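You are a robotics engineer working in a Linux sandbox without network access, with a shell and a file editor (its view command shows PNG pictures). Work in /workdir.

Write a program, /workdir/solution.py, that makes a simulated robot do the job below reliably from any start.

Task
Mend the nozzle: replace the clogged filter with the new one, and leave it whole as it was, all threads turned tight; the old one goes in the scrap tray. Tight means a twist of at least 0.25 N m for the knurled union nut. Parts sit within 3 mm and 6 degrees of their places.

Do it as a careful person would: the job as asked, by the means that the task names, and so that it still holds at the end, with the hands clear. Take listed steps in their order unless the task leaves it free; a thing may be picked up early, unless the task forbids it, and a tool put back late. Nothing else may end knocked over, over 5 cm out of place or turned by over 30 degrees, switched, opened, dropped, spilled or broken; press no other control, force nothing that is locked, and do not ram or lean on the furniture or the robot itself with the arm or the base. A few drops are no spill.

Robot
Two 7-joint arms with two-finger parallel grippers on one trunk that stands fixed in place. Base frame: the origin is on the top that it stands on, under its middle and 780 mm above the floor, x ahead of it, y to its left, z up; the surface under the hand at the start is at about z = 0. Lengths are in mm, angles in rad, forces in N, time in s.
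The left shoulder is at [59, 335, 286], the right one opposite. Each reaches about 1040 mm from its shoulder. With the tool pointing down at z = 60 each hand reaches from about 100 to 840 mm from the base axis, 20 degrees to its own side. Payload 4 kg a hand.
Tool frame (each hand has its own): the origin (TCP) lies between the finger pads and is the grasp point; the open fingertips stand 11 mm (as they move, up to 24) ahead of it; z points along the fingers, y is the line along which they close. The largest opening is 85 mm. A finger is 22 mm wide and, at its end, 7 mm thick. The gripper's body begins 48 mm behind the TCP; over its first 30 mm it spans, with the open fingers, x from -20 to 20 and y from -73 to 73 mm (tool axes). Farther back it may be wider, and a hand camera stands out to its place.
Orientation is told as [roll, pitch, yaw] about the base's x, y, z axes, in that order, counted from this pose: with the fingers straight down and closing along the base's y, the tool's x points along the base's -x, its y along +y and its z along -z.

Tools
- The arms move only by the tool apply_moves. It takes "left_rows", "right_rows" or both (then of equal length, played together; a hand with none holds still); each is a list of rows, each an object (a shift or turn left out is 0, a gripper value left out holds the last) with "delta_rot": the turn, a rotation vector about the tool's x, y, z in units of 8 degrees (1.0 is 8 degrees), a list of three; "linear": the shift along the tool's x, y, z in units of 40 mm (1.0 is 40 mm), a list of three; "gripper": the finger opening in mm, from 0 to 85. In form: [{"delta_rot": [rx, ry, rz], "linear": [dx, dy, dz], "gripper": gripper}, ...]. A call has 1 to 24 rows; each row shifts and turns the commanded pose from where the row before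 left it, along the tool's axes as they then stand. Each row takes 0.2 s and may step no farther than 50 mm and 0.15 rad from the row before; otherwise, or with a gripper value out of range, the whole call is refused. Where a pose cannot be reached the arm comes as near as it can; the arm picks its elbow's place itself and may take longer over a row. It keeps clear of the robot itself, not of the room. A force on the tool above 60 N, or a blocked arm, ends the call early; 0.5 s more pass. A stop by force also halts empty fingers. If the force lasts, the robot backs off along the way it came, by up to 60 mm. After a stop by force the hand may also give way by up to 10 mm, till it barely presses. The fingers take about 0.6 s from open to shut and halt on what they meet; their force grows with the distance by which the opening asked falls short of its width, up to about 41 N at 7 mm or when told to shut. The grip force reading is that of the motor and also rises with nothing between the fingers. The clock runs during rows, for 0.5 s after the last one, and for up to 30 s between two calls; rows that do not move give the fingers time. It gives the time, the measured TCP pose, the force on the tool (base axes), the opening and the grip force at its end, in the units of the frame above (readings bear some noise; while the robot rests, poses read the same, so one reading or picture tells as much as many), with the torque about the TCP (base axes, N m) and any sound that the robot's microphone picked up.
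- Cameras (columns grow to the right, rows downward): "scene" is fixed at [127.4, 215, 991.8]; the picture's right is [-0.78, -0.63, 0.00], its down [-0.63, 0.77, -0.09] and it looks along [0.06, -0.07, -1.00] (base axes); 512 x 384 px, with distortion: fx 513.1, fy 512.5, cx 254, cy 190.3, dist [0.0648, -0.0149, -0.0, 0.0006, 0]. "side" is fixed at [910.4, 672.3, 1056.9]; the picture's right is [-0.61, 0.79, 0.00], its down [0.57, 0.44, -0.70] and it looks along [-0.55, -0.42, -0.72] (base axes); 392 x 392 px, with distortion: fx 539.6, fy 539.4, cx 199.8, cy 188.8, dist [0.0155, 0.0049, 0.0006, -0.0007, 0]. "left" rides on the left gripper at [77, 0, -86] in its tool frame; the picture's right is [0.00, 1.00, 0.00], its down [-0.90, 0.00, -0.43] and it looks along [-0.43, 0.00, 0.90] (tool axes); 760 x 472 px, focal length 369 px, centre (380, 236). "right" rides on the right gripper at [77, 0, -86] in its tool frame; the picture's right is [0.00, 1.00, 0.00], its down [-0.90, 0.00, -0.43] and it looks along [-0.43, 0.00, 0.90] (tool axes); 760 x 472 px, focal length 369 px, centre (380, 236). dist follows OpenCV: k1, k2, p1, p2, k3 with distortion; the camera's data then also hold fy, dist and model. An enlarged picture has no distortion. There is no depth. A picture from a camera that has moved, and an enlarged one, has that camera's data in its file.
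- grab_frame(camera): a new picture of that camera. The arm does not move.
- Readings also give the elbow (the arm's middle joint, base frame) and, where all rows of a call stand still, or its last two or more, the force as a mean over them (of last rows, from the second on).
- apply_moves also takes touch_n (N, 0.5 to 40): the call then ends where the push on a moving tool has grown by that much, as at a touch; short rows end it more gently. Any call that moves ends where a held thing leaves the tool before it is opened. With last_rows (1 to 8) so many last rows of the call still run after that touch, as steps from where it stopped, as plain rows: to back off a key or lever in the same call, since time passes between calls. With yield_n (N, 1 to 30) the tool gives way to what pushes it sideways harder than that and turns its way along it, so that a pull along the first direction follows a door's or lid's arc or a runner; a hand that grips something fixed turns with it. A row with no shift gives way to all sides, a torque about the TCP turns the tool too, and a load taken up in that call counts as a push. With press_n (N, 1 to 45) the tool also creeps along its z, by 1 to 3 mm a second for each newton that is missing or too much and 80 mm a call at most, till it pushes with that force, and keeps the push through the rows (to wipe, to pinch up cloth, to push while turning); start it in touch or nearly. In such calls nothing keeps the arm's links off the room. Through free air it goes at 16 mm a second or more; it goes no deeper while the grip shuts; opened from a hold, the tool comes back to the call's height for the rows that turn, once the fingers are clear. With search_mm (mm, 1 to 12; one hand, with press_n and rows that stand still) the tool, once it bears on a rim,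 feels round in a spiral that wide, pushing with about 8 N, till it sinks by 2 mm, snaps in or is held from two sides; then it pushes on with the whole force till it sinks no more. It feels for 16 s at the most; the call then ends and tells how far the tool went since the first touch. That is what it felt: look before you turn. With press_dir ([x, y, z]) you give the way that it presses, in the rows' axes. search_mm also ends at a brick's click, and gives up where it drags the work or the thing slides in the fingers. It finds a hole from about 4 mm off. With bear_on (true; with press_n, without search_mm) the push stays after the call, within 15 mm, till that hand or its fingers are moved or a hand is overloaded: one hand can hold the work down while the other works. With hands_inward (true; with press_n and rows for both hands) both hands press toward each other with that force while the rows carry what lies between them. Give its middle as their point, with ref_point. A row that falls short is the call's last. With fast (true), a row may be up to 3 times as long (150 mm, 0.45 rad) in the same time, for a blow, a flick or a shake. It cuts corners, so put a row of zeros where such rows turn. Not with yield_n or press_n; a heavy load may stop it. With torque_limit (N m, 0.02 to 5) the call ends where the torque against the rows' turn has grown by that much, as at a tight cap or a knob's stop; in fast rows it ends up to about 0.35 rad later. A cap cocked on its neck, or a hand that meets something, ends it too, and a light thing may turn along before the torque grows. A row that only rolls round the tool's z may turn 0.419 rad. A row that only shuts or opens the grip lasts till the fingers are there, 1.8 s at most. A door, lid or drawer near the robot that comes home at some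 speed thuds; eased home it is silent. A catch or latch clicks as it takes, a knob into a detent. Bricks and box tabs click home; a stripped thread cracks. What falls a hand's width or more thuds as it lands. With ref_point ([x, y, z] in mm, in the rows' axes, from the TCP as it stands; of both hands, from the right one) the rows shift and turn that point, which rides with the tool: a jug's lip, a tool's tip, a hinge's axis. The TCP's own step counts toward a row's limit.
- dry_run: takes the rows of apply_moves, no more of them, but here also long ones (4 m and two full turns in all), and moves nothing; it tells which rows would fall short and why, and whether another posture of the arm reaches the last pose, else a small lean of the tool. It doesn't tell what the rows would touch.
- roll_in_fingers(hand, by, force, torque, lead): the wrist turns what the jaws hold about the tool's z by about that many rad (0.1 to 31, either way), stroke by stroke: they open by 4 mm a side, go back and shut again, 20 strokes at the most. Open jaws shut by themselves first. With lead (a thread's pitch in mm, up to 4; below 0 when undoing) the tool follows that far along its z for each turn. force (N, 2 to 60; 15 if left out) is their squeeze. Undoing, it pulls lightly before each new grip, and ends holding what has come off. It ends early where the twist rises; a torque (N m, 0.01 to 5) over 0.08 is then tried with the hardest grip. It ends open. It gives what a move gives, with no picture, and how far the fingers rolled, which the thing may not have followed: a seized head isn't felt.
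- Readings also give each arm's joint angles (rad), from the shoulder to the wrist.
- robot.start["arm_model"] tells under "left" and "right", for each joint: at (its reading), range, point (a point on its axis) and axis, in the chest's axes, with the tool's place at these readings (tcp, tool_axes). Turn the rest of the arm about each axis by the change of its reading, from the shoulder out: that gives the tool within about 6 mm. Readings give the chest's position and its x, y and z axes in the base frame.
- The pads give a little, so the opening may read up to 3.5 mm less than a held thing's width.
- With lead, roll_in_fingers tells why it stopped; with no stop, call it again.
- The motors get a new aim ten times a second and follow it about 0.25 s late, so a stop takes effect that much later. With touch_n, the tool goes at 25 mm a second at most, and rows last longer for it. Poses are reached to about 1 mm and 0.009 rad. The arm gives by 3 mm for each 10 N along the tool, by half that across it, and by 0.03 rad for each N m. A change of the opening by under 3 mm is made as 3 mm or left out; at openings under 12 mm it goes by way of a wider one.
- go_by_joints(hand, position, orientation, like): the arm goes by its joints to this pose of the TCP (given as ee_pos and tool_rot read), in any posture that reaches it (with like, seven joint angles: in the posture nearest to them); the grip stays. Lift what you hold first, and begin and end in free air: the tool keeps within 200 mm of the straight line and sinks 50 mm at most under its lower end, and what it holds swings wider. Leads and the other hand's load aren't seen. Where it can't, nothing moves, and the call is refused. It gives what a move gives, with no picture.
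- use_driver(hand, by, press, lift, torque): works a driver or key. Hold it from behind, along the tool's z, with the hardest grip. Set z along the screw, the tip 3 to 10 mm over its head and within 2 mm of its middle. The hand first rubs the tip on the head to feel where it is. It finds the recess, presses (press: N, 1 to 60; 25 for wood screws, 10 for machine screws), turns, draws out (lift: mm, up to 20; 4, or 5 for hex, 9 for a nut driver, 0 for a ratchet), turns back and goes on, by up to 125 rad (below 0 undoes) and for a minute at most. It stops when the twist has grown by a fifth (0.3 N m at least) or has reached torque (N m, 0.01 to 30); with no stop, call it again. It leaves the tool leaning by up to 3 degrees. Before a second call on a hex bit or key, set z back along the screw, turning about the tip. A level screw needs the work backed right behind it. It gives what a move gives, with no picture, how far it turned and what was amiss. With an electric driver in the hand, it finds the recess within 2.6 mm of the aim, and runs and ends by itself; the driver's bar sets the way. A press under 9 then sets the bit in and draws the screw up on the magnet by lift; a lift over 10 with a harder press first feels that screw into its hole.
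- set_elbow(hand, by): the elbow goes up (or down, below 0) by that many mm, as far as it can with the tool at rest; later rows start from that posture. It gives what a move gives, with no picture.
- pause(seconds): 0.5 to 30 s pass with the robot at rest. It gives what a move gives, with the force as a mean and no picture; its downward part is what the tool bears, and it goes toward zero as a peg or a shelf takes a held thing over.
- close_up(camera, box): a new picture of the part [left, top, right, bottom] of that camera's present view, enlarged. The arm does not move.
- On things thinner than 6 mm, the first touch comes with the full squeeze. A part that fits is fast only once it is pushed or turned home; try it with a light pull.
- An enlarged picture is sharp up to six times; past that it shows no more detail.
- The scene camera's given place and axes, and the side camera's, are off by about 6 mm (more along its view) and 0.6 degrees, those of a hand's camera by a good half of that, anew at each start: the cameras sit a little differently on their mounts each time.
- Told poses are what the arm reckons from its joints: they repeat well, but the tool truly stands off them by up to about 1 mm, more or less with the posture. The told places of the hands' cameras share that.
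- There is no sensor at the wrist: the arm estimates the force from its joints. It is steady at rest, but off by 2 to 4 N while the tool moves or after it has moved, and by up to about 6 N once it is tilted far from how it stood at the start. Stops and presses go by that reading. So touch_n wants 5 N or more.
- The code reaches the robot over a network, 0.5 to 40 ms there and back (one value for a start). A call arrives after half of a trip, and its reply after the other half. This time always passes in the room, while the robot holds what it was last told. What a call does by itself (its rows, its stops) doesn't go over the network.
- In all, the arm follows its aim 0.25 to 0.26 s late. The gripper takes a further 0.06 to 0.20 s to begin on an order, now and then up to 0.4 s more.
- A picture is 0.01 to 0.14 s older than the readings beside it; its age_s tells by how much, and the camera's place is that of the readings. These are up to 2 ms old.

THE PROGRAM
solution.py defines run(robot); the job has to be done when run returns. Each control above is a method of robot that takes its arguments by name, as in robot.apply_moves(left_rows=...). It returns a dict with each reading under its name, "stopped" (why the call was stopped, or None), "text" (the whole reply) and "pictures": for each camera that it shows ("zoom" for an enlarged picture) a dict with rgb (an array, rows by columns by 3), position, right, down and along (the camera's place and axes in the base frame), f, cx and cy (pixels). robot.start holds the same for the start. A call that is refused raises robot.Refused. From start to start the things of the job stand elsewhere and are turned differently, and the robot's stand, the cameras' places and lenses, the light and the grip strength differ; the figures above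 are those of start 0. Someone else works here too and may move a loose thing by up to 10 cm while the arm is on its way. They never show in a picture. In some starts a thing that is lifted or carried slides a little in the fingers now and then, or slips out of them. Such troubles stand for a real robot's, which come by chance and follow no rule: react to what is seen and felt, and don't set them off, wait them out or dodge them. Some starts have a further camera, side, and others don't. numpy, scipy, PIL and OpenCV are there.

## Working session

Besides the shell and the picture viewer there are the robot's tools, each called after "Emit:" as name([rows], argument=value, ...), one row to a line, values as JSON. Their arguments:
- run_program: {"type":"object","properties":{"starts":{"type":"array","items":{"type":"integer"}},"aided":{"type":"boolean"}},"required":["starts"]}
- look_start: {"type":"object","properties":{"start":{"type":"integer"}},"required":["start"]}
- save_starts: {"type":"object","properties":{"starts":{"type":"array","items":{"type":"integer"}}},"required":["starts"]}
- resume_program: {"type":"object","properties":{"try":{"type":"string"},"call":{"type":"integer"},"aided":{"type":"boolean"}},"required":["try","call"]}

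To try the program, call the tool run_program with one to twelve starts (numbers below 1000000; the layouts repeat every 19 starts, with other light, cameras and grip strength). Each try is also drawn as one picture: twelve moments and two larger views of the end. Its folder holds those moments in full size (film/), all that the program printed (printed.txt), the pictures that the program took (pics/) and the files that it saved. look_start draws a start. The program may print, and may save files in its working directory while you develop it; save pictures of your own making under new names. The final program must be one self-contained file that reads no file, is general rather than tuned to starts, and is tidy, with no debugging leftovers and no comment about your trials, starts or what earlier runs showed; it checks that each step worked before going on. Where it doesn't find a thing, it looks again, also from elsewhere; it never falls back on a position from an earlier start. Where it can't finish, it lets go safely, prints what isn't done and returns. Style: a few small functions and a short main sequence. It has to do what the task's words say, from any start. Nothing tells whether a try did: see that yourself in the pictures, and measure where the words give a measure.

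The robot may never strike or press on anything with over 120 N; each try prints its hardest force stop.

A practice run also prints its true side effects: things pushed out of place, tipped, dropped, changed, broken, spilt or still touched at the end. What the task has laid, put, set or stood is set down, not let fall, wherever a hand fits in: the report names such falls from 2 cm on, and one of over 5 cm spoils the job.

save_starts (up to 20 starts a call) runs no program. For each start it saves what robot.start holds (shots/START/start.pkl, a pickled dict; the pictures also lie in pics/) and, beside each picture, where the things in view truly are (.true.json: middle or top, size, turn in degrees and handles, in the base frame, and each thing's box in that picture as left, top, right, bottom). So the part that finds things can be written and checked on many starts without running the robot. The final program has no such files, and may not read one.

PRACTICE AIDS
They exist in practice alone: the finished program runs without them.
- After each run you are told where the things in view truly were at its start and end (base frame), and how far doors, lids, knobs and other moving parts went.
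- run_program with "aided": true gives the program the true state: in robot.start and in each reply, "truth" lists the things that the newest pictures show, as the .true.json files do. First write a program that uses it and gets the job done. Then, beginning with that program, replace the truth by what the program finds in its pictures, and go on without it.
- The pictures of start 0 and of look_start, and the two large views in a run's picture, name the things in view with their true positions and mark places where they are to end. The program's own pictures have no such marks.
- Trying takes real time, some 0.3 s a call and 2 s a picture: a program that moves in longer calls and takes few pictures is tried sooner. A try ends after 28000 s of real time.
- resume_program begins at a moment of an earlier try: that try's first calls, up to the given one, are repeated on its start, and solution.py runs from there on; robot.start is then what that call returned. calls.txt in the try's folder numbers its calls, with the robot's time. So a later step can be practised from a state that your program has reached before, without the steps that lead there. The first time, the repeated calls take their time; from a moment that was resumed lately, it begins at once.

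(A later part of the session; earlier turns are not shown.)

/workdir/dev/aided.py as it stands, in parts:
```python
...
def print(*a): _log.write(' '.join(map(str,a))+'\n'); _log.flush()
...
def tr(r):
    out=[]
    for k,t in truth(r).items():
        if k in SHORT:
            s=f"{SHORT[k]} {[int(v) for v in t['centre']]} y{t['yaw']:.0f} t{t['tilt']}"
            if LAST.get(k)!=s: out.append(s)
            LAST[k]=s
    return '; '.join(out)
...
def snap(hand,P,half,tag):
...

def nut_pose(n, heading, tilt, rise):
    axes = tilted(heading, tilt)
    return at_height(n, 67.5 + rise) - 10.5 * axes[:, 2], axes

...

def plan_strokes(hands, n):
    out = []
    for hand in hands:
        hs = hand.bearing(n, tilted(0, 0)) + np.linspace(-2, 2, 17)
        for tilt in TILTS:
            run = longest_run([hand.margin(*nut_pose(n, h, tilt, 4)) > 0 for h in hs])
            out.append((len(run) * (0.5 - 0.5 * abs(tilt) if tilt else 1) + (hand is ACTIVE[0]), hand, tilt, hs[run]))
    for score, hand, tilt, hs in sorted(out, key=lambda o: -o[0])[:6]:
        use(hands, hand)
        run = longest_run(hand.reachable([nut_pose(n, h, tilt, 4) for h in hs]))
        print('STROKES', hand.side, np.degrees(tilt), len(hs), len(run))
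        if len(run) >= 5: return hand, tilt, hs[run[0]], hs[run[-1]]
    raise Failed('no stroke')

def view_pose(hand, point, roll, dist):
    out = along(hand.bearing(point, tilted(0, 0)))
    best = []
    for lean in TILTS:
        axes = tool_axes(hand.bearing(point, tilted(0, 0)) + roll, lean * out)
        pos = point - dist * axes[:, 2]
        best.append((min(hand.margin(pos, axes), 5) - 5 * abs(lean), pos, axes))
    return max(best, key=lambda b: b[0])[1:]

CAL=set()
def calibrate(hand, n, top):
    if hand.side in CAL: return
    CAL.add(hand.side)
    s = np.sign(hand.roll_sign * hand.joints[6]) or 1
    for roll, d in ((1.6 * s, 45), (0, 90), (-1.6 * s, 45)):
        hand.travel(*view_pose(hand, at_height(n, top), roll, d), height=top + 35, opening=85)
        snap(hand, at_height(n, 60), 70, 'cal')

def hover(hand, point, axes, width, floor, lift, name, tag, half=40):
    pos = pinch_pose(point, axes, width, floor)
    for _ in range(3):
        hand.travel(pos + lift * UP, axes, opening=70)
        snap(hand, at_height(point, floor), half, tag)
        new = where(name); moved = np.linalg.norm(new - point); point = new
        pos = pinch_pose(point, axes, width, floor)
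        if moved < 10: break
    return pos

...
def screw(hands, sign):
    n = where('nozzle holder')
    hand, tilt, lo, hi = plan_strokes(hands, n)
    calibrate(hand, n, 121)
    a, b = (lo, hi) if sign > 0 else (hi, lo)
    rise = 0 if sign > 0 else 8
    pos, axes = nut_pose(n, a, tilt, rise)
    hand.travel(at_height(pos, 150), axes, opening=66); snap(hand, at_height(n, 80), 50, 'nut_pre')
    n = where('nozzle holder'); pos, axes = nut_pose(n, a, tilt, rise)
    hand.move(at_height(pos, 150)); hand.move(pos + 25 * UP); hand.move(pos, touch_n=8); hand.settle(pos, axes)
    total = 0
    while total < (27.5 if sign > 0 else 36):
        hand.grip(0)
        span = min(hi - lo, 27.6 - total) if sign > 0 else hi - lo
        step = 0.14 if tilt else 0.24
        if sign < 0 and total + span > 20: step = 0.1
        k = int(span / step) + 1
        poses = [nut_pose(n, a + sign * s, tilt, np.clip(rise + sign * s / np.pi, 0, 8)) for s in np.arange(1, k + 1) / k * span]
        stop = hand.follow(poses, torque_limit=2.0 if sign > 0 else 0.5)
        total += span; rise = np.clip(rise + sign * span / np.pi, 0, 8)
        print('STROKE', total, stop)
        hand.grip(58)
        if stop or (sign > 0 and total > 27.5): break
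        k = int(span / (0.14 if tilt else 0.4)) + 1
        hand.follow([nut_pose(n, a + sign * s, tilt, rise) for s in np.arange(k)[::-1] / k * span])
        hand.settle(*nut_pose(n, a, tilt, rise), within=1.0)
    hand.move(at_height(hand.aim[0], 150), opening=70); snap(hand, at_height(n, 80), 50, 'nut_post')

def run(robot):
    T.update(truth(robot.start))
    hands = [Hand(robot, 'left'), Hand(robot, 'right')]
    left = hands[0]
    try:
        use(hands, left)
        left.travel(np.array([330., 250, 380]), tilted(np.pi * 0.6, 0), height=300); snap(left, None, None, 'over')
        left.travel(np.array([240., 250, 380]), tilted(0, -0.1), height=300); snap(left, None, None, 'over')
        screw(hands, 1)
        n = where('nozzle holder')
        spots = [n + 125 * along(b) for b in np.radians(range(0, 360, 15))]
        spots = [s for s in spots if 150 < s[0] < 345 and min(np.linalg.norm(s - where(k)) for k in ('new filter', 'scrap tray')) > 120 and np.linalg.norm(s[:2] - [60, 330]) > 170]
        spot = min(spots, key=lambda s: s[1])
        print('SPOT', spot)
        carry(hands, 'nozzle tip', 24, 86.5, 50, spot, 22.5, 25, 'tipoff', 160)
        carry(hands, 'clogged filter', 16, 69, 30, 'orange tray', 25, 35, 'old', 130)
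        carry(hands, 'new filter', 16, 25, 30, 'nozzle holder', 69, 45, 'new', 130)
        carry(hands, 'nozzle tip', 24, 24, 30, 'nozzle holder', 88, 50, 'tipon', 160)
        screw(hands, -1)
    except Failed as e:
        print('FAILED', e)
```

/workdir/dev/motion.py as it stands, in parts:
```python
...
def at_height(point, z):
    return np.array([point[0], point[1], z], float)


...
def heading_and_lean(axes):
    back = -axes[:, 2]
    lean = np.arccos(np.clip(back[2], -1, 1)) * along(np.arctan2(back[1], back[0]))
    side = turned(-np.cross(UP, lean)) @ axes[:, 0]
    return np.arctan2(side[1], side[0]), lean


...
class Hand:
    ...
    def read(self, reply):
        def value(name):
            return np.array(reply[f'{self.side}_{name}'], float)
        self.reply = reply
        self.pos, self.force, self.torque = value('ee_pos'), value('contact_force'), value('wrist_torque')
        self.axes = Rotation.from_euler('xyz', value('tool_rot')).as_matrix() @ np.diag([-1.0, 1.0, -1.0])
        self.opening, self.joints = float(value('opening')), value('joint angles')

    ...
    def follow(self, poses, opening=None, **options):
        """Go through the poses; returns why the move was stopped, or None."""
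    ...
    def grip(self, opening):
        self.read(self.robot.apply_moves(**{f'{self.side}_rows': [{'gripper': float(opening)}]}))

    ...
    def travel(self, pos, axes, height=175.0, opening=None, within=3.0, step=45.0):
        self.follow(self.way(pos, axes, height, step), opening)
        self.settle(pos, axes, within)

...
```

```bash
cd /workdir; d=$(ls -d runs/* | tail -1); echo $d; sed 's/ q3 [-0-9.]* q7 [-0-9.]*//; s/ p\[[^]]*\]//; s/ l0[.0-9]*//; s/\[2[34][0-9], 37[0-9], [0-9]*\]//g; s/ t0//g' $d/log.txt | cut -c1-150
```

```text
runs/009_start17
  t367.8 l h1.49 o58.3 F[ 1.4 -0.5 -1.1] Tz0.05  holder  y-59; new  y151; tip  y-74; nut  y58; stand [213, 514, 7] y-119; tray [331, 530, 14] y104
  t369.4 l h1.49 o46.0 F[ 0.7 -0.7 -1.1] Tz0.02  
  t370.1 l h1.45 o46.0 F[-0.4 -4.8 -1.5] Tz0.12  nut  y56
  t370.9 l h1.41 o46.0 F[-1.3 -3.9 -1.3] Tz0.16  nut  y54
  t371.6 l h1.37 o46.0 F[-0.2 -3.  -0.2] Tz-0.01  nut  y51
  t372.3 l h1.33 o46.0 F[-1.1 -2.5  1.3] Tz0.22  nut  y49
  t373.0 l h1.28 o46.0 F[-2.3 -3.4  0.4] Tz0.3  nut  y47
  t373.8 l h1.25 o46.0 F[-1.5 -3.9 -1.2] Tz0.29  nut  y45
  t374.5 l h1.21 o46.0 F[-1.5 -2.9  0.5] Tz0.17  nut  y42
  t375.2 l h1.18 o46.0 F[-1.2 -3.4  0. ] Tz0.38  nut  y41
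  t375.9 l h1.13 o46.0 F[-1.3 -1.2 -0.2] Tz0.48  nut  y39
  t376.7 l h1.10 o45.6 F[-2.9  2.1 -0.3] Tz0.4  
  t377.4 l h1.05 o45.6 F[-4.2 -1.5  0.2] Tz0.58  
  t378.1 l h1.01 o45.2 F[-2.7 -1.9 -1. ] Tz0.45  
  t378.8 l h0.97 o44.8 F[-1.9 -1.  -0.1] Tz0.26  
  t379.6 l h0.94 o44.5 F[-0.9 -2.   0.2] Tz0.49  
  t380.3 l h0.90 o44.5 F[-2.   0.   0.5] Tz0.61  nut  y37
  t381.0 l h0.86 o44.5 F[-2.1  0.6 -0.3] Tz0.71  nut  y35
  t381.7 l h0.83 o44.5 F[-0.5  0.5 -0.2] Tz0.72  nut  y33
  t382.5 l h0.79 o44.8 F[-1.3 -0.5 -0.4] Tz0.72  nut  y31
  t383.2 l h0.75 o44.8 F[-2.3 -3.2 -1.6] Tz0.61  
  t383.9 l h0.70 o45.2 F[-1.  -2.9 -1.8] Tz0.71  holder  y-59; nut  y31
  t384.6 l h0.67 o45.6 F[-2.6 -3.5  1. ] Tz0.58  
  t385.4 l h0.62 o45.6 F[-2.8 -2.8  0.8] Tz0.68  
  t386.1 l h0.58 o46.0 F[-1.8 -2.2  1.1] Tz0.54  
  t386.8 l h0.54 o46.0 F[-0.9 -3.3  2.4] Tz0.43  
  t387.5 l h0.50 o46.0 F[-1.  -3.6  0.9] Tz0.26  
  t388.3 l h0.46 o45.6 F[ 2.4 -1.4  0.9] Tz0.53  
  t389.0 l h0.41 o45.6 F[2.4 0.2 1.5] Tz0.46  
  t389.7 l h0.37 o45.2 F[ 2.8 -0.4  1.5] Tz0.27  
  t390.4 l h0.33 o44.8 F[-0.1 -1.6  1.3] Tz0.33  
  t391.2 l h0.29 o44.5 F[-0.6 -2.3  1.2] Tz0.29  
  t391.9 l h0.27 o44.5 F[-1.1 -4.2  1.5] Tz0.76  
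  t392.6 l h0.23 o44.8 F[ 0.1 -3.8  3.6] Tz0.85  
  t393.3 l h0.19 o45.2 F[ 1.4 -2.1  1. ] Tz0.8  new  y151; tip  y-75; nut  y30
  t394.1 l h0.15 o45.2 F[-1.  -3.9  1.7] Tz0.79  
  t394.8 l h0.10 o45.6 F[-0.9 -3.7  2.1] Tz0.63  holder  y-59; new  y150; tip  y-75; nut  y30
  t395.5 l h0.07 o45.6 F[-2.5 -4.4  1.6] Tz0.65  
  t396.2 l h0.03 o46.0 F[-0.9 -3.5  0.8] Tz0.64  
  t397.0 l h-0.02 o46.0 F[ 0.3 -3.3  0.3] Tz0.77  nut  y29
  t397.7 l h-0.06 o46.0 F[-0.2 -2.2  1.8] Tz0.44  
  t398.4 l h-0.10 o45.6 F[ 1.9 -3.6  4.4] Tz0.6  
  t399.1 l h-0.14 o45.6 F[ 0.9 -3.   4. ] Tz0.35  
  t399.9 l h-0.19 o45.2 F[ 0.  -3.5  3.4] Tz0.2  
  t400.6 l h-0.23 o44.8 F[ 2.5 -2.1  2.9] Tz0.19  
  t401.3 l h-0.27 o44.5 F[-0.7 -5.7  3.5] Tz0.26  
  t403.1 l h-0.27 o58.0 F[-2.   0.2 -0.2] Tz0.13  
  t404.7 l h-0.27 o44.5 F[-2.5 -1.3 -0.3] Tz-0.07  
  t405.4 l h-0.26 o44.5 F[-1.7 -3.1 -0.2] Tz-0.55  nut  y30
  t406.2 l h-0.23 o44.5 F[ 0.5 -3.3  0.3] Tz-0.32  holder  y-59; new  y151; tip  y-75; nut  y31
  t406.9 l h-0.20 o44.5 F[ 0.4 -2.5  2.2] Tz-0.24  nut  y33
  t407.6 l h-0.16 o44.5 F[-0.3 -3.5  1.9] Tz-0.38  nut  y35
  t408.3 l h-0.14 o44.5 F[1.2 0.4 0.3] Tz-0.21  nut  y36
  t409.1 l h-0.10 o44.5 F[ 0.4 -0.7  0.5] Tz-0.12  nut  y38
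  t409.8 l h-0.07 o44.5 F[ 0.2 -1.4  0.5] Tz0.11  nut  y40
  t410.5 l h-0.03 o44.5 F[ 1.3 -1.6  0.9] Tz0.07  nut  y42
  t411.2 l h-0.01 o44.5 F[ 1.9 -2.1  3.7] Tz0.08  nut  y44
  t411.9 l h0.03 o44.5 F[ 2.6 -2.4  4. ] Tz0.38  nut  y46
  t412.7 l h0.06 o44.5 F[ 2.2 -3.9  2.3] Tz0.09  nut  y48
  t413.4 l h0.09 o44.5 F[ 2.5 -2.8  3. ] Tz0.24  nut  y49
  t414.1 l h0.12 o44.5 F[ 2.5 -2.1  3.2] Tz0.1  nut  y51
  t414.9 l h0.15 o44.5 F[ 2.6 -2.7  3.1] Tz0.12  nut  y53
  t416.6 l h0.15 o58.0 F[ 0.  -0.2  0.9] Tz0.12  
```

```bash
cd /workdir; python3 - <<'E'
s=open('dev/aided.py').read()
a=s.index('def view_pose'); b=s.index('def hover')
s=s[:a]+'''CAL=set()
def calibrate(hand, n, top):
    if hand.side in CAL: return
    CAL.add(hand.side)
    _, tilt, lo, hi = plan_strokes([hand], n, top - 45)
    hs = [lo, (lo + hi) / 2, hi]
    if hand.roll_sign * hand.joints[6] > 0: hs = hs[::-1]
    for h in hs:
        hand.travel(*nut_pose(n, h, tilt, top - 45), height=top + 30, opening=85)
        snap(hand, at_height(n, 60), 70, 'cal')

'''+s[b:]
s=s.replace("def plan_strokes(hands, n):","def plan_strokes(hands, n, rise=4):").replace("tilt, 4)","tilt, rise)")
s=s.replace("""        print('FAILED', e)""","""        print('FAILED', e)
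    for c in robot.start['pictures']:
        if c=='scene': print('END', tr(robot.grab_frame(camera=c)))""")
s=s.replace("""        hand.grip(58)
        if stop or""","""        if stop and sign < 0:
            h = heading_and_lean(hand.axes)[0]
            for k in range(10): hand.follow([nut_pose(n, h - 0.05 * (k + 1), tilt, 0)])
        hand.grip(58)
        if stop or""")
s=s.replace("if sign < 0 and total + span > 20: step = 0.1","if sign < 0 and total + span > 24: step = 0.1")
open('dev/aided.py','w').write(s)
E
cat dev/motion.py dev/aided.py > solution.py
```

```text
(no output)
```

Emit:
run_program(starts=[1,2,3,8,10,12,13,14], aided=true)

```text
start 1: the program ran to its end; ended at 296 s after 193 calls; force stops 0; side effects: none; picture: runs/010_start1/film.png
truly, at the start (base frame, mm): nozzle holder middle [253.0, 266.0, 32.0], turned -73.0 degrees; new filter middle [248.0, 410.0, 27.0], turned -103.0 degrees; nozzle tip middle [253.0, 266.0, 93.0], turned -73.0 degrees; knurled union nut middle [253.0, 266.0, 65.0], turned -73.0 degrees; scrap tray top [353.0, 422.0, 4.0], turned -104.0 degrees; first near bristle tips middle [464.0, 44.0, 147.0], slid to -0.0 (shut 0.0, open 28.0); second near bristle tips middle [464.0, 12.0, 147.0], slid to -0.0 (shut 0.0, open 28.0); first left bristle tips middle [483.0, 69.0, 148.0], slid to -0.0 (shut 0.0, open 28.0); near nipper jaw middle [507.0, 18.0, 171.0], turned to 7.0 degrees (shut 0.0, open 7.0); first near bristle tuft middle [464.0, 44.0, 115.0], turned to 0.0 degrees (shut 0.0, open 50.0); far nipper jaw middle [517.0, 18.0, 171.0], turned to 7.0 degrees (shut 0.0, open 7.0); second near bristle tuft middle [464.0, 12.0, 115.0], turned to -0.0 degrees (shut 0.0, open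 50.0); first left bristle tuft middle [483.0, 69.0, 116.0], turned to 0.0 degrees (shut 0.0, open 50.0); second left bristle tips middle [517.0, 65.0, 148.0], slid to -0.0 (shut 0.0, open 28.0); second left bristle tuft middle [517.0, 65.0, 116.0], turned to 0.0 degrees (shut 0.0, open 50.0); first far bristle tips middle [546.0, 50.0, 148.0], slid to -0.0 (shut 0.0, open 28.0)
truly, at the end (base frame, mm): nozzle holder middle [253.0, 266.0, 32.0], turned -75.0 degrees; new filter middle [253.0, 266.0, 71.0], turned -150.0 degrees; nozzle tip middle [252.0, 265.0, 93.0], turned -76.0 degrees; knurled union nut middle [253.0, 266.0, 65.0], turned 49.0 degrees; clogged filter middle [353.0, 422.0, 27.0], turned -43.0 degrees; scrap tray top [353.0, 422.0, 4.0], turned -104.0 degrees; filter stand middle [248.0, 410.0, 7.0], turned -103.0 degrees; orange tray middle [353.0, 422.0, 14.0], turned -104.0 degrees; raw component middle [468.0, 287.0, 7.0], turned -83.0 degrees; raw component middle [468.0, 235.0, 7.0], turned -89.0 degrees; raw component middle [468.0, 183.0, 7.0], turned -83.0 degrees; parts tray middle [500.0, 235.0, 6.0], turned -90.0 degrees; batch card middle [235.0, 15.0, 0.0], turned -87.0 degrees; good bin middle [360.0, 560.0, 30.0], turned -88.0 degrees; first left bristle tips middle [483.0, 69.0, 148.0], slid to -0.0 (shut 0.0, open 28.0); raw component middle [520.0, 287.0, 7.0], turned -87.0 degrees
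truly, parts that move: first near bristle tips slides from 0 (shut) to 28 (open) mm: -0 at the start, -0 to -0 on the way, -0 at the end; second near bristle tips slides from 0 (shut) to 28 (open) mm: -0 at the start, -0 to -0 on the way, -0 at the end; first left bristle tips slides from 0 (shut) to 28 (open) mm: -0 at the start, -0 to -0 on the way, -0 at the end; near nipper jaw turns from 0 (shut) to 7 (open) degrees: 7 at the start, 7 to 7 on the way, 7 at the end; first near bristle tuft turns from 0 (shut) to 50 (open) degrees: 0 at the start, 0 to 0 on the way, 0 at the end; far nipper jaw turns from 0 (shut) to 7 (open) degrees: 7 at the start, 7 to 7 on the way, 7 at the end; second near bristle tuft turns from 0 (shut) to 50 (open) degrees: -0 at the start, -0 to -0 on the way, -0 at the end; first left bristle tuft turns from 0 (shut) to 50 (open) degrees: 0 at the start, 0 to 0 on the way, 0 at the end

start 2: the program ran to its end; ended at 290 s after 176 calls; force stops 0; side effects: none; picture: runs/010_start2/film.png
truly, at the start (base frame, mm): nozzle holder middle [222.0, -28.0, 32.0], turned -111.0 degrees; new filter middle [189.0, 188.0, 27.0], turned -71.0 degrees; nozzle tip middle [222.0, -28.0, 93.0], turned -111.0 degrees; knurled union nut middle [222.0, -28.0, 65.0], turned -111.0 degrees; scrap tray top [310.0, 141.0, 4.0], turned -77.0 degrees; near nipper jaw middle [457.0, -232.0, 171.0], turned to 7.0 degrees (shut 0.0, open 7.0); far nipper jaw middle [467.0, -232.0, 171.0], turned to 7.0 degrees (shut 0.0, open 7.0); first left bristle tips middle [433.0, -181.0, 148.0], slid to -0.0 (shut 0.0, open 28.0); second left bristle tips middle [467.0, -185.0, 148.0], slid to -0.0 (shut 0.0, open 28.0); first near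 bristle tips middle [414.0, -206.0, 147.0], slid to -0.0 (shut 0.0, open 28.0); first far bristle tips middle [496.0, -200.0, 148.0], slid to -0.0 (shut 0.0, open 28.0); second near bristle tips middle [414.0, -238.0, 147.0], slid to -0.0 (shut 0.0, open 28.0); second far bristle tips middle [502.0, -231.0, 148.0], slid to -0.0 (shut 0.0, open 28.0); first left bristle tuft middle [433.0, -181.0, 116.0], turned to 0.0 degrees (shut 0.0, open 50.0); second left bristle tuft middle [467.0, -185.0, 116.0], turned to 0.0 degrees (shut 0.0, open 50.0); first near bristle tuft middle [414.0, -206.0, 115.0], turned to 0.0 degrees (shut 0.0, open 50.0)
truly, at the end (base frame, mm): nozzle holder middle [222.0, -28.0, 32.0], turned -111.0 degrees; new filter middle [222.0, -28.0, 71.0], turned -86.0 degrees; nozzle tip middle [222.0, -28.0, 93.0], turned -114.0 degrees; knurled union nut middle [222.0, -28.0, 65.0], turned 13.0 degrees; clogged filter middle [311.0, 141.0, 27.0], turned -81.0 degrees; scrap tray top [310.0, 141.0, 4.0], turned -77.0 degrees; near nipper jaw middle [457.0, -232.0, 171.0], turned to 7.0 degrees (shut 0.0, open 7.0); far nipper jaw middle [467.0, -232.0, 171.0], turned to 7.0 degrees (shut 0.0, open 7.0); second near bristle tips middle [414.0, -238.0, 147.0], slid to -0.0 (shut 0.0, open 28.0); first near bristle tips middle [414.0, -206.0, 147.0], slid to -0.0 (shut 0.0, open 28.0); second near bristle tuft middle [414.0, -238.0, 115.0], turned to -0.0 degrees (shut 0.0, open 50.0); second far bristle tips middle [502.0, -231.0, 148.0], slid to -0.0 (shut 0.0, open 28.0); orange tray middle [310.0, 141.0, 14.0], turned -77.0 degrees; raw component middle [418.0, -15.0, 7.0], turned -89.0 degrees; raw component middle [418.0, -67.0, 7.0], turned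 -83.0 degrees; raw component middle [418.0, 37.0, 7.0], turned -83.0 degrees
truly, parts that move: near nipper jaw turns from 0 (shut) to 7 (open) degrees: 7 at the start, 7 to 7 on the way, 7 at the end; far nipper jaw turns from 0 (shut) to 7 (open) degrees: 7 at the start, 7 to 7 on the way, 7 at the end; first left bristle tips slides from 0 (shut) to 28 (open) mm: -0 at the start, -0 to -0 on the way, -0 at the end; second left bristle tips slides from 0 (shut) to 28 (open) mm: -0 at the start, -0 to -0 on the way, -0 at the end; first near bristle tips slides from 0 (shut) to 28 (open) mm: -0 at the start, -0 to -0 on the way, -0 at the end; first far bristle tips slides from 0 (shut) to 28 (open) mm: -0 at the start, -0 to -0 on the way, -0 at the end; second near bristle tips slides from 0 (shut) to 28 (open) mm: -0 at the start, -0 to -0 on the way, -0 at the end; second far bristle tips slides from 0 (shut) to 28 (open) mm: -0 at the start, -0 to -0 on the way, -0 at the end

start 3: the program ran to its end; ended at 273 s after 173 calls; force stops 0; side effects: none; picture: runs/010_start3/film.png
truly, at the start (base frame, mm): nozzle holder middle [209.0, 241.0, 32.0], turned -115.0 degrees; new filter middle [215.0, 418.0, 27.0], turned -58.0 degrees; nozzle tip middle [209.0, 241.0, 93.0], turned -115.0 degrees; knurled union nut middle [209.0, 241.0, 65.0], turned -115.0 degrees; scrap tray top [344.0, 358.0, 4.0], turned -95.0 degrees; first near bristle tips middle [464.0, 44.0, 147.0], slid to -0.0 (shut 0.0, open 28.0); second near bristle tips middle [464.0, 12.0, 147.0], slid to -0.0 (shut 0.0, open 28.0); first left bristle tips middle [483.0, 69.0, 148.0], slid to -0.0 (shut 0.0, open 28.0); near nipper jaw middle [507.0, 18.0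, 171.0], turned to 7.0 degrees (shut 0.0, open 7.0); far nipper jaw middle [517.0, 18.0, 171.0], turned to 7.0 degrees (shut 0.0, open 7.0); first near bristle tuft middle [464.0, 44.0, 115.0], turned to 0.0 degrees (shut 0.0, open 50.0); second left bristle tips middle [517.0, 65.0, 148.0], slid to -0.0 (shut 0.0, open 28.0); second near bristle tuft middle [464.0, 12.0, 115.0], turned to -0.0 degrees (shut 0.0, open 50.0); first left bristle tuft middle [483.0, 69.0, 116.0], turned to 0.0 degrees (shut 0.0, open 50.0); first far bristle tips middle [546.0, 50.0, 148.0], slid to -0.0 (shut 0.0, open 28.0); second left bristle tuft middle [517.0, 65.0, 116.0], turned to 0.0 degrees (shut 0.0, open 50.0)
truly, at the end (base frame, mm): nozzle holder middle [209.0, 242.0, 32.0], turned -119.0 degrees; new filter middle [209.0, 242.0, 71.0], turned -62.0 degrees; nozzle tip middle [209.0, 242.0, 93.0], turned -137.0 degrees; knurled union nut middle [209.0, 242.0, 65.0], turned -8.0 degrees; clogged filter middle [343.0, 357.0, 27.0], turned -129.0 degrees; scrap tray top [344.0, 358.0, 4.0], turned -95.0 degrees; filter stand middle [215.0, 418.0, 7.0], turned -58.0 degrees; orange tray middle [344.0, 358.0, 14.0], turned -95.0 degrees; batch card middle [235.0, 15.0, 0.0], turned -87.0 degrees; good bin middle [360.0, 560.0, 30.0], turned -88.0 degrees; raw component middle [468.0, 235.0, 7.0], turned -89.0 degrees; raw component middle [468.0, 287.0, 7.0], turned -83.0 degrees; raw component middle [468.0, 183.0, 7.0], turned -83.0 degrees; reject bin middle [360.0, 690.0, 30.0], turned -90.0 degrees; first near bristle tips middle [464.0, 44.0, 147.0], slid to -0.0 (shut 0.0, open 28.0); first left bristle tips middle [483.0, 69.0, 148.0], slid to -0.0 (shut 0.0, open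 28.0)
truly, parts that move: first near bristle tips slides from 0 (shut) to 28 (open) mm: -0 at the start, -0 to -0 on the way, -0 at the end; second near bristle tips slides from 0 (shut) to 28 (open) mm: -0 at the start, -0 to -0 on the way, -0 at the end; first left bristle tips slides from 0 (shut) to 28 (open) mm: -0 at the start, -0 to -0 on the way, -0 at the end; near nipper jaw turns from 0 (shut) to 7 (open) degrees: 7 at the start, 7 to 7 on the way, 7 at the end; far nipper jaw turns from 0 (shut) to 7 (open) degrees: 7 at the start, 7 to 7 on the way, 7 at the end; first near bristle tuft turns from 0 (shut) to 50 (open) degrees: 0 at the start, 0 to 0 on the way, 0 at the end; second left bristle tips slides from 0 (shut) to 28 (open) mm: -0 at the start, -0 to -0 on the way, -0 at the end; second near bristle tuft turns from 0 (shut) to 50 (open) degrees: -0 at the start, -0 to -0 on the way, -0 at the end

start 8: the program crashed; ended at 134 s after 78 calls; force stops 0; side effects: none; picture: runs/010_start8/film.png
truly, at the start (base frame, mm): nozzle holder middle [137.0, -31.0, 32.0], turned -115.0 degrees; new filter middle [182.0, 131.0, 27.0], turned -101.0 degrees; nozzle tip middle [137.0, -31.0, 93.0], turned -115.0 degrees; knurled union nut middle [137.0, -31.0, 65.0], turned -115.0 degrees; scrap tray top [302.0, 158.0, 4.0], turned 143.0 degrees; first left bristle tips middle [433.0, -181.0, 148.0], slid to -0.0 (shut 0.0, open 28.0); near nipper jaw middle [457.0, -232.0, 171.0], turned to 7.0 degrees (shut 0.0, open 7.0); far nipper jaw middle [467.0, -232.0, 171.0], turned to 7.0 degrees (shut 0.0, open 7.0); second left bristle tips middle [467.0, -185.0, 148.0], slid to -0.0 (shut 0.0, open 28.0); first near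 bristle tips middle [414.0, -206.0, 147.0], slid to -0.0 (shut 0.0, open 28.0); first far bristle tips middle [496.0, -200.0, 148.0], slid to -0.0 (shut 0.0, open 28.0); second near bristle tips middle [414.0, -238.0, 147.0], slid to -0.0 (shut 0.0, open 28.0); first left bristle tuft middle [433.0, -181.0, 116.0], turned to 0.0 degrees (shut 0.0, open 50.0); second far bristle tips middle [502.0, -231.0, 148.0], slid to -0.0 (shut 0.0, open 28.0); second left bristle tuft middle [467.0, -185.0, 116.0], turned to 0.0 degrees (shut 0.0, open 50.0); first near bristle tuft middle [414.0, -206.0, 115.0], turned to 0.0 degrees (shut 0.0, open 50.0)
truly, at the end (base frame, mm): nozzle holder middle [137.0, -32.0, 32.0], turned -115.0 degrees; new filter middle [182.0, 131.0, 27.0], turned -101.0 degrees; nozzle tip middle [170.0, -151.0, 29.0], turned -115.0 degrees; knurled union nut middle [170.0, -151.0, 11.0], turned 22.0 degrees; clogged filter middle [137.0, -32.0, 71.0], turned -115.0 degrees; scrap tray top [302.0, 158.0, 4.0], turned 143.0 degrees; batch card middle [185.0, -235.0, 0.0], turned -87.0 degrees; near nipper jaw middle [457.0, -232.0, 171.0], turned to 7.0 degrees (shut 0.0, open 7.0); second near bristle tips middle [414.0, -238.0, 147.0], slid to -0.0 (shut 0.0, open 28.0); first near bristle tips middle [414.0, -206.0, 147.0], slid to -0.0 (shut 0.0, open 28.0); second near bristle tuft middle [414.0, -238.0, 115.0], turned to -0.0 degrees (shut 0.0, open 50.0); first near bristle tuft middle [414.0, -206.0, 115.0], turned to 0.0 degrees (shut 0.0, open 50.0); first left bristle tips middle [433.0, -181.0, 148.0], slid to -0.0 (shut 0.0, open 28.0); first far bristle tips middle [496.0, -200.0, 148.0], slid to -0.0 (shut 0.0, open 28.0); second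 left bristle tips middle [467.0, -185.0, 148.0], slid to -0.0 (shut 0.0, open 28.0); air hose middle [389.0, -533.0, 82.0]
truly, parts that move: first left bristle tips slides from 0 (shut) to 28 (open) mm: -0 at the start, -0 to -0 on the way, -0 at the end; near nipper jaw turns from 0 (shut) to 7 (open) degrees: 7 at the start, 7 to 7 on the way, 7 at the end; far nipper jaw turns from 0 (shut) to 7 (open) degrees: 7 at the start, 7 to 7 on the way, 7 at the end; second left bristle tips slides from 0 (shut) to 28 (open) mm: -0 at the start, -0 to -0 on the way, -0 at the end; first near bristle tips slides from 0 (shut) to 28 (open) mm: -0 at the start, -0 to -0 on the way, -0 at the end; first far bristle tips slides from 0 (shut) to 28 (open) mm: -0 at the start, -0 to -0 on the way, -0 at the end; second near bristle tips slides from 0 (shut) to 28 (open) mm: -0 at the start, -0 to -0 on the way, -0 at the end; first left bristle tuft turns from 0 (shut) to 50 (open) degrees: 0 at the start, 0 to 0 on the way, 0 at the end
Traceback (most recent call last):
  File "solution.py", line 368, in run
    carry(hands, 'clogged filter', 16, 69, 30, 'orange tray', 25, 35, 'old', 130)
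    ~~~~~^^^^^^^^^^^^^^^^^^^^^^^^^^^^^^^^^^^^^^^^^^^^^^^^^^^^^^^^^^^^^^^^^^^^^^^^
  File "solution.py", line 295, in carry
    d = where(dest) if isinstance(dest, str) else dest
        ~~~~~^^^^^^
  File "solution.py", line 206, in where
    def where(k): return np.array(T[k]['centre'] if 'centre' in T[k] else T[k]['top'])*[1,1,0]
                                                                ~^^^
KeyError: 'orange tray'

start 10: the program ran to its end; ended at 272 s after 176 calls; force stops 0; side effects: none; picture: runs/010_start10/film.png
truly, at the start (base frame, mm): nozzle holder middle [297.0, 432.0, 32.0], turned -67.0 degrees; new filter middle [211.0, 628.0, 27.0], turned -119.0 degrees; nozzle tip middle [297.0, 432.0, 93.0], turned -67.0 degrees; knurled union nut middle [297.0, 432.0, 65.0], turned -67.0 degrees; scrap tray top [357.0, 597.0, 4.0], turned -74.0 degrees; raw component middle [468.0, 487.0, 7.0], turned -83.0 degrees; second near bristle tips middle [464.0, 212.0, 147.0], slid to -0.0 (shut 0.0, open 28.0); ink pad middle [510.0, 645.0, 8.0], turned -90.0 degrees; air hose middle [439.0, -83.0, 82.0]; gauge button middle [633.0, 583.0, 57.0], slid to -0.0 (shut 0.0, open 4.0); reset button middle [633.0, 534.0, 57.0], slid to -0.0 (shut 0.0, open 4.0); raw component middle [520.0, 487.0, 7.0], turned -87.0 degrees; orange tray middle [357.0, 597.0, 14.0], turned -74.0 degrees; near nipper jaw middle [507.0, 218.0, 171.0], turned to 7.0 degrees (shut 0.0, open 7.0); nip button middle [633.0, 633.0, 57.0], slid to -0.0 (shut 0.0, open 4.0); far nipper jaw middle [517.0, 218.0, 171.0], turned to 7.0 degrees (shut 0.0, open 7.0)
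truly, at the end (base frame, mm): nozzle holder middle [297.0, 432.0, 32.0], turned -69.0 degrees; new filter middle [297.0, 432.0, 71.0], turned -165.0 degrees; nozzle tip middle [297.0, 432.0, 93.0], turned -143.0 degrees; knurled union nut middle [297.0, 432.0, 65.0], turned -18.0 degrees; clogged filter middle [357.0, 597.0, 27.0], turned -53.0 degrees; scrap tray top [357.0, 597.0, 4.0], turned -74.0 degrees; pressure knob middle [350.0, -380.0, 112.0], turned to 200.0 degrees (shut 0.0, open 280.0); raw component middle [468.0, 435.0, 7.0], turned -89.0 degrees; orange tray middle [357.0, 597.0, 14.0], turned -74.0 degrees; raw component middle [468.0, 383.0, 7.0], turned -83.0 degrees; raw component middle [468.0, 487.0, 7.0], turned -83.0 degrees; air valve middle [350.0, -503.0, 100.0], turned to 90.0 degrees (shut 0.0, open 90.0); first left bristle tips middle [483.0, 269.0, 148.0], slid to -0.0 (shut 0.0, open 28.0); first left bristle tuft middle [483.0, 269.0, 116.0], turned to 0.0 degrees (shut 0.0, open 50.0); parts tray middle [500.0, 435.0, 6.0], turned -90.0 degrees; first near bristle tips middle [464.0, 244.0, 147.0], slid to -0.0 (shut 0.0, open 28.0)
truly, parts that move: second near bristle tips slides from 0 (shut) to 28 (open) mm: -0 at the start, -0 to -0 on the way, -0 at the end; gauge button slides from 0 (shut) to 4 (open) mm: -0 at the start, -0 to -0 on the way, -0 at the end; reset button slides from 0 (shut) to 4 (open) mm: -0 at the start, -0 to -0 on the way, -0 at the end; near nipper jaw turns from 0 (shut) to 7 (open) degrees: 7 at the start, 7 to 7 on the way, 7 at the end; nip button slides from 0 (shut) to 4 (open) mm: -0 at the start, -0 to -0 on the way, -0 at the end; far nipper jaw turns from 0 (shut) to 7 (open) degrees: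 7 at the start, 7 to 7 on the way, 7 at the end; bench power switch turns from 0 (shut) to 90 (open) degrees: 90 at the start, 90 to 90 on the way, 90 at the end; first near bristle tips slides from 0 (shut) to 28 (open) mm: -0 at the start, -0 to -0 on the way, -0 at the end

start 12: the program crashed; ended at 134 s after 82 calls; force stops 0; side effects: none; picture: runs/010_start12/film.png
truly, at the start (base frame, mm): nozzle holder middle [206.0, -67.0, 32.0], turned -136.0 degrees; new filter middle [195.0, 187.0, 27.0], turned -80.0 degrees; nozzle tip middle [206.0, -67.0, 93.0], turned -136.0 degrees; knurled union nut middle [206.0, -67.0, 65.0], turned -136.0 degrees; scrap tray top [292.0, 168.0, 4.0], turned -91.0 degrees; near nipper jaw middle [457.0, -232.0, 171.0], turned to 7.0 degrees (shut 0.0, open 7.0); far nipper jaw middle [467.0, -232.0, 171.0], turned to 7.0 degrees (shut 0.0, open 7.0); first left bristle tips middle [433.0, -181.0, 148.0], slid to -0.0 (shut 0.0, open 28.0); first near bristle tips middle [414.0, -206.0, 147.0], slid to -0.0 (shut 0.0, open 28.0); second left bristle tips middle [467.0, -185.0, 148.0], slid to -0.0 (shut 0.0, open 28.0); second near bristle tips middle [414.0, -238.0, 147.0], slid to -0.0 (shut 0.0, open 28.0); first far bristle tips middle [496.0, -200.0, 148.0], slid to -0.0 (shut 0.0, open 28.0); second far bristle tips middle [502.0, -231.0, 148.0], slid to -0.0 (shut 0.0, open 28.0); first left bristle tuft middle [433.0, -181.0, 116.0], turned to 0.0 degrees (shut 0.0, open 50.0); second left bristle tuft middle [467.0, -185.0, 116.0], turned to 0.0 degrees (shut 0.0, open 50.0); first near bristle tuft middle [414.0, -206.0, 115.0], turned to 0.0 degrees (shut 0.0, open 50.0)
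truly, at the end (base frame, mm): nozzle holder middle [206.0, -67.0, 32.0], turned -136.0 degrees; new filter middle [195.0, 187.0, 27.0], turned -80.0 degrees; nozzle tip middle [206.0, -193.0, 29.0], turned -152.0 degrees; knurled union nut middle [206.0, -192.0, 11.0], turned -10.0 degrees; clogged filter middle [206.0, -67.0, 71.0], turned -138.0 degrees; scrap tray top [292.0, 168.0, 4.0], turned -91.0 degrees; batch card middle [185.0, -235.0, 0.0], turned -87.0 degrees; first near bristle tuft middle [414.0, -206.0, 115.0], turned to 0.0 degrees (shut 0.0, open 50.0); first near bristle tips middle [414.0, -206.0, 147.0], slid to -0.0 (shut 0.0, open 28.0); finished component middle [308.0, -375.0, 27.0], turned -89.0 degrees; first left bristle tuft middle [433.0, -181.0, 116.0], turned to 0.0 degrees (shut 0.0, open 50.0); first left bristle tips middle [433.0, -181.0, 148.0], slid to -0.0 (shut 0.0, open 28.0); finished component middle [351.0, -375.0, 27.0], turned -90.0 degrees; offcut pan middle [445.0, -215.0, 83.0], turned -90.0 degrees; first far bristle tips middle [496.0, -200.0, 148.0], slid to -0.0 (shut 0.0, open 28.0); second left bristle tips middle [467.0, -185.0, 148.0], slid to -0.0 (shut 0.0, open 28.0)
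truly, parts that move: near nipper jaw turns from 0 (shut) to 7 (open) degrees: 7 at the start, 7 to 7 on the way, 7 at the end; far nipper jaw turns from 0 (shut) to 7 (open) degrees: 7 at the start, 7 to 7 on the way, 7 at the end; first left bristle tips slides from 0 (shut) to 28 (open) mm: -0 at the start, -0 to -0 on the way, -0 at the end; first near bristle tips slides from 0 (shut) to 28 (open) mm: -0 at the start, -0 to -0 on the way, -0 at the end; second left bristle tips slides from 0 (shut) to 28 (open) mm: -0 at the start, -0 to -0 on the way, -0 at the end; second near bristle tips slides from 0 (shut) to 28 (open) mm: -0 at the start, -0 to -0 on the way, -0 at the end; first far bristle tips slides from 0 (shut) to 28 (open) mm: -0 at the start, -0 to -0 on the way, -0 at the end; second far bristle tips slides from 0 (shut) to 28 (open) mm: -0 at the start, -0 to -0 on the way, -0 at the end
Traceback (most recent call last):
  File "solution.py", line 368, in run
    carry(hands, 'clogged filter', 16, 69, 30, 'orange tray', 25, 35, 'old', 130)
    ~~~~~^^^^^^^^^^^^^^^^^^^^^^^^^^^^^^^^^^^^^^^^^^^^^^^^^^^^^^^^^^^^^^^^^^^^^^^^
  File "solution.py", line 295, in carry
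    d = where(dest) if isinstance(dest, str) else dest
        ~~~~~^^^^^^
  File "solution.py", line 206, in where
    def where(k): return np.array(T[k]['centre'] if 'centre' in T[k] else T[k]['top'])*[1,1,0]
                                                                ~^^^
KeyError: 'orange tray'

start 13: the program crashed; ended at 112 s after 65 calls; force stops 0; side effects: none; picture: runs/010_start13/film.png
truly, at the start (base frame, mm): nozzle holder middle [319.0, 304.0, 32.0], turned -145.0 degrees; new filter middle [263.0, 479.0, 27.0], turned -99.0 degrees; nozzle tip middle [319.0, 304.0, 93.0], turned -145.0 degrees; knurled union nut middle [319.0, 304.0, 65.0], turned -145.0 degrees; scrap tray top [374.0, 480.0, 4.0], turned -93.0 degrees; second near bristle tips middle [464.0, 62.0, 147.0], slid to -0.0 (shut 0.0, open 28.0); first near bristle tips middle [464.0, 94.0, 147.0], slid to -0.0 (shut 0.0, open 28.0); near nipper jaw middle [507.0, 68.0, 171.0], turned to 7.0 degrees (shut 0.0, open 7.0); far nipper jaw middle [517.0, 68.0, 171.0], turned to 7.0 degrees (shut 0.0, open 7.0); second near bristle tuft middle [464.0, 62.0, 115.0], turned to -0.0 degrees (shut 0.0, open 50.0); first left bristle tips middle [483.0, 119.0, 148.0], slid to -0.0 (shut 0.0, open 28.0); first near bristle tuft middle [464.0, 94.0, 115.0], turned to 0.0 degrees (shut 0.0, open 50.0); second left bristle tips middle [517.0, 115.0, 148.0], slid to -0.0 (shut 0.0, open 28.0); first left bristle tuft middle [483.0, 119.0, 116.0], turned to 0.0 degrees (shut 0.0, open 50.0); second far bristle tips middle [552.0, 69.0, 148.0], slid to -0.0 (shut 0.0, open 28.0); first far bristle tips middle [546.0, 100.0, 148.0], slid to -0.0 (shut 0.0, open 28.0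)
truly, at the end (base frame, mm): nozzle holder middle [318.0, 304.0, 32.0], turned -145.0 degrees; new filter middle [263.0, 479.0, 27.0], turned -99.0 degrees; nozzle tip middle [318.0, 179.0, 29.0], turned -176.0 degrees; knurled union nut middle [318.0, 178.0, 11.0], turned -31.0 degrees; scrap tray top [374.0, 480.0, 4.0], turned -93.0 degrees; batch card middle [235.0, 65.0, 0.0], turned -87.0 degrees; first near bristle tuft middle [464.0, 94.0, 115.0], turned to 0.0 degrees (shut 0.0, open 50.0); first left bristle tuft middle [483.0, 119.0, 116.0], turned to 0.0 degrees (shut 0.0, open 50.0); first near bristle tips middle [464.0, 94.0, 147.0], slid to -0.0 (shut 0.0, open 28.0); raw component middle [468.0, 233.0, 7.0], turned -83.0 degrees; first left bristle tips middle [483.0, 119.0, 148.0], slid to -0.0 (shut 0.0, open 28.0); second near bristle tuft middle [464.0, 62.0, 115.0], turned to -0.0 degrees (shut 0.0, open 50.0); second near bristle tips middle [464.0, 62.0, 147.0], slid to -0.0 (shut 0.0, open 28.0); raw component middle [468.0, 285.0, 7.0], turned -89.0 degrees; offcut pan middle [496.0, 85.0, 83.0], turned -90.0 degrees; second left bristle tuft middle [517.0, 115.0, 116.0], turned to 0.0 degrees (shut 0.0, open 50.0)
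truly, parts that move: second near bristle tips slides from 0 (shut) to 28 (open) mm: -0 at the start, -0 to -0 on the way, -0 at the end; first near bristle tips slides from 0 (shut) to 28 (open) mm: -0 at the start, -0 to -0 on the way, -0 at the end; near nipper jaw turns from 0 (shut) to 7 (open) degrees: 7 at the start, 7 to 7 on the way, 7 at the end; far nipper jaw turns from 0 (shut) to 7 (open) degrees: 7 at the start, 7 to 7 on the way, 7 at the end; second near bristle tuft turns from 0 (shut) to 50 (open) degrees: -0 at the start, -0 to -0 on the way, -0 at the end; first left bristle tips slides from 0 (shut) to 28 (open) mm: -0 at the start, -0 to -0 on the way, -0 at the end; first near bristle tuft turns from 0 (shut) to 50 (open) degrees: 0 at the start, 0 to 0 on the way, 0 at the end; second left bristle tips slides from 0 (shut) to 28 (open) mm: -0 at the start, -0 to -0 on the way, -0 at the end
Traceback (most recent call last):
  File "solution.py", line 368, in run
    carry(hands, 'clogged filter', 16, 69, 30, 'orange tray', 25, 35, 'old', 130)
    ~~~~~^^^^^^^^^^^^^^^^^^^^^^^^^^^^^^^^^^^^^^^^^^^^^^^^^^^^^^^^^^^^^^^^^^^^^^^^
  File "solution.py", line 294, in carry
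    point = where(name)
  File "solution.py", line 206, in where
    def where(k): return np.array(T[k]['centre'] if 'centre' in T[k] else T[k]['top'])*[1,1,0]
                                                                ~^^^
KeyError: 'clogged filter'

start 14: the program crashed; ended at 143 s after 92 calls; force stops 0; side effects: none; picture: runs/010_start14/film.png
truly, at the start (base frame, mm): nozzle holder middle [188.0, 295.0, 32.0], turned -114.0 degrees; new filter middle [229.0, 422.0, 27.0], turned -86.0 degrees; nozzle tip middle [188.0, 295.0, 93.0], turned -114.0 degrees; knurled union nut middle [188.0, 295.0, 65.0], turned -114.0 degrees; scrap tray top [334.0, 368.0, 4.0], turned 76.0 degrees; second near bristle tips middle [464.0, 12.0, 147.0], slid to -0.0 (shut 0.0, open 28.0); near nipper jaw middle [507.0, 18.0, 171.0], turned to 7.0 degrees (shut 0.0, open 7.0); first near bristle tips middle [464.0, 44.0, 147.0], slid to -0.0 (shut 0.0, open 28.0); far nipper jaw middle [517.0, 18.0, 171.0], turned to 7.0 degrees (shut 0.0, open 7.0); first left bristle tips middle [483.0, 69.0, 148.0], slid to -0.0 (shut 0.0, open 28.0); second near bristle tuft middle [464.0, 12.0, 115.0], turned to -0.0 degrees (shut 0.0, open 50.0); second left bristle tips middle [517.0, 65.0, 148.0], slid to -0.0 (shut 0.0, open 28.0); first near bristle tuft middle [464.0, 44.0, 115.0], turned to 0.0 degrees (shut 0.0, open 50.0); first left bristle tuft middle [483.0, 69.0, 116.0], turned to 0.0 degrees (shut 0.0, open 50.0); first far bristle tips middle [546.0, 50.0, 148.0], slid to -0.0 (shut 0.0, open 28.0); second far bristle tips middle [552.0, 19.0, 148.0], slid to -0.0 (shut 0.0, open 28.0)
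truly, at the end (base frame, mm): nozzle holder middle [188.0, 295.0, 32.0], turned -114.0 degrees; new filter middle [229.0, 422.0, 27.0], turned -86.0 degrees; nozzle tip middle [189.0, 170.0, 29.0], turned -115.0 degrees; knurled union nut middle [188.0, 171.0, 11.0], turned 32.0 degrees; clogged filter middle [188.0, 295.0, 71.0], turned -114.0 degrees; scrap tray top [334.0, 368.0, 4.0], turned 76.0 degrees; batch card middle [235.0, 15.0, 0.0], turned -87.0 degrees; orange tray middle [334.0, 368.0, 14.0], turned 76.0 degrees; filter stand middle [229.0, 422.0, 7.0], turned -86.0 degrees; raw component middle [468.0, 183.0, 7.0], turned -83.0 degrees; good bin middle [360.0, 560.0, 30.0], turned -88.0 degrees; raw component middle [468.0, 235.0, 7.0], turned -89.0 degrees; reject bin middle [360.0, 690.0, 30.0], turned -90.0 degrees; first near bristle tips middle [464.0, 44.0, 147.0], slid to -0.0 (shut 0.0, open 28.0); first left bristle tuft middle [483.0, 69.0, 116.0], turned to 0.0 degrees (shut 0.0, open 50.0); raw component middle [468.0, 287.0, 7.0], turned -83.0 degrees
truly, parts that move: second near bristle tips slides from 0 (shut) to 28 (open) mm: -0 at the start, -0 to -0 on the way, -0 at the end; near nipper jaw turns from 0 (shut) to 7 (open) degrees: 7 at the start, 7 to 7 on the way, 7 at the end; first near bristle tips slides from 0 (shut) to 28 (open) mm: -0 at the start, -0 to -0 on the way, -0 at the end; far nipper jaw turns from 0 (shut) to 7 (open) degrees: 7 at the start, 7 to 7 on the way, 7 at the end; first left bristle tips slides from 0 (shut) to 28 (open) mm: -0 at the start, -0 to -0 on the way, -0 at the end; second near bristle tuft turns from 0 (shut) to 50 (open) degrees: -0 at the start, -0 to -0 on the way, -0 at the end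; second left bristle tips slides from 0 (shut) to 28 (open) mm: -0 at the start, -0 to -0 on the way, -0 at the end; first near bristle tuft turns from 0 (shut) to 50 (open) degrees: 0 at the start, 0 to 0 on the way, 0 at the end
Traceback (most recent call last):
  File "solution.py", line 368, in run
    carry(hands, 'clogged filter', 16, 69, 30, 'orange tray', 25, 35, 'old', 130)
    ~~~~~^^^^^^^^^^^^^^^^^^^^^^^^^^^^^^^^^^^^^^^^^^^^^^^^^^^^^^^^^^^^^^^^^^^^^^^^
  File "solution.py", line 294, in carry
    point = where(name)
  File "solution.py", line 206, in where
    def where(k): return np.array(T[k]['centre'] if 'centre' in T[k] else T[k]['top'])*[1,1,0]
                                                                ~^^^
KeyError: 'clogged filter'
```

```bash
cd /workdir; for d in runs/010*; do echo $d; grep -e "^STROKES" -e ^PLAN -e ^LOST -e ^FAILED -e "fall short" $d/log.txt | sed 's/np.float64//g' | cut -c1-180; done
```

```text
runs/010_start1
STROKES right 0.0 17 17
STROKES right 0.0 17 17
PLAN 0.004646270359359806 right 0.0 [(2.6179938779914944), (2.6179938779914944)]
PLAN 0.27001085316574774 left 5.0 [(0.0), (0.5235987755982988)]
STROKES left 5.0 13 13
PLAN 0.21123061912117813 left 10.0 [(0.2617993877991494), (5.759586531581287)]
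LOST {'name': 'new filter', 'centre': [248.0, 410.0, 27.0], 'size': [16.0, 16.0, 46.0], 'yaw': -103.0, 'tilt': 0, 'foot_top_z': [4.0, 50.0]}
LOST {'name': 'new filter', 'centre': [248.0, 410.0, 27.0], 'size': [16.0, 16.0, 46.0], 'yaw': -103.0, 'tilt': 0, 'foot_top_z': [4.0, 50.0]}
PLAN 0.2123506191211781 left 10.0 [(0.2617993877991494), (5.759586531581287)]
PLAN 0.10300765894861513 right 0.0 [(2.6179938779914944), (2.6179938779914944)]
STROKES right 0.0 17 17
runs/010_start10
STROKES left 0.0 17 17
STROKES left 0.0 17 17
PLAN 0.13749919677903694 left 5.0 [(1.8325957145940461), (0.0)]
PLAN 0.0031950333390082172 left 0.0 [(1.5707963267948966), (1.8325957145940461)]
LOST {'name': 'clogged filter', 'centre': [298.0, 432.0, 71.0], 'size': [16.0, 16.0, 46.0], 'yaw': -68.0, 'tilt': 0, 'foot_top_z': [48.0, 94.0]}
LOST {'name': 'clogged filter', 'centre': [298.0, 432.0, 71.0], 'size': [16.0, 16.0, 46.0], 'yaw': -68.0, 'tilt': 0, 'foot_top_z': [48.0, 94.0]}
PLAN 0.002584305364907929 left 0.0 [(1.8325957145940461), (2.0943951023931953)]
PLAN 0.011086402399160068 left 0.0 [(2.6179938779914944), (1.8325957145940461)]
PLAN 0.13343192002082851 left 5.0 [(0.0), (0.5235987755982988)]
STROKES left 0.0 17 17
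runs/010_start12
STROKES left 0.0 17 17
STROKES left 0.0 17 17
PLAN 0.012579556527663655 left 0.0 [(0.2617993877991494), (0.0)]
LOST {'name': 'nozzle tip', 'centre': [206.0, -68.0, 93.0], 'size': [31.0, 31.0, 57.0], 'yaw': -136.0, 'tilt': 0, 'foot_top_z': [64.0, 121.0]}
LOST {'name': 'nozzle tip', 'centre': [206.0, -68.0, 93.0], 'size': [31.0, 31.0, 57.0], 'yaw': -136.0, 'tilt': 0, 'foot_top_z': [64.0, 121.0]}
PLAN 0.008839556527663653 left 0.0 [(0.2617993877991494), (0.0)]
runs/010_start13
STROKES left 0.0 17 17
STROKES left 0.0 17 17
PLAN 0.013661653008766001 left 0.0 [(1.3089969389957472), (0.7853981633974483)]
runs/010_start14
STROKES right 0.0 10 10
STROKES right 0.0 7 7
PLAN 0.006248162628645743 right 0.0 [(0.2617993877991494), (0.2617993877991494)]
runs/010_start2
STROKES left 0.0 17 17
STROKES left 0.0 17 17
PLAN 0.012761596766316625 left 0.0 [(0.2617993877991494), (0.2617993877991494)]
PLAN 0.00966211710727536 left 0.0 [(0.2617993877991494), (0.7853981633974483)]
PLAN 0.1056327303076337 right 0.0 [(2.6179938779914944), (2.356194490192345)]
STROKES right 0.0 17 17
PLAN 0.103629024401168 left 0.0 [(0.2617993877991494), (0.2617993877991494)]
STROKES left 0.0 17 17
runs/010_start3
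STROKES right 0.0 17 17
STROKES right 0.0 17 17
PLAN 0.028558313716943687 right 0.0 [(1.5707963267948966), (1.5707963267948966)]
PLAN 0.178010413358465 right -10.0 [(1.8325957145940461), (1.5707963267948966)]
PLAN 0.2377525159853806 right -10.0 [(1.5707963267948966), (1.5707963267948966)]
PLAN 0.008897406842562624 right 0.0 [(1.8325957145940461), (1.5707963267948966)]
STROKES right 0.0 17 17
runs/010_start8
STROKES left 0.0 12 12
STROKES left 0.0 12 12
PLAN 0.02849729212615101 left 0.0 [(5.235987755982989), (5.235987755982989)]
```

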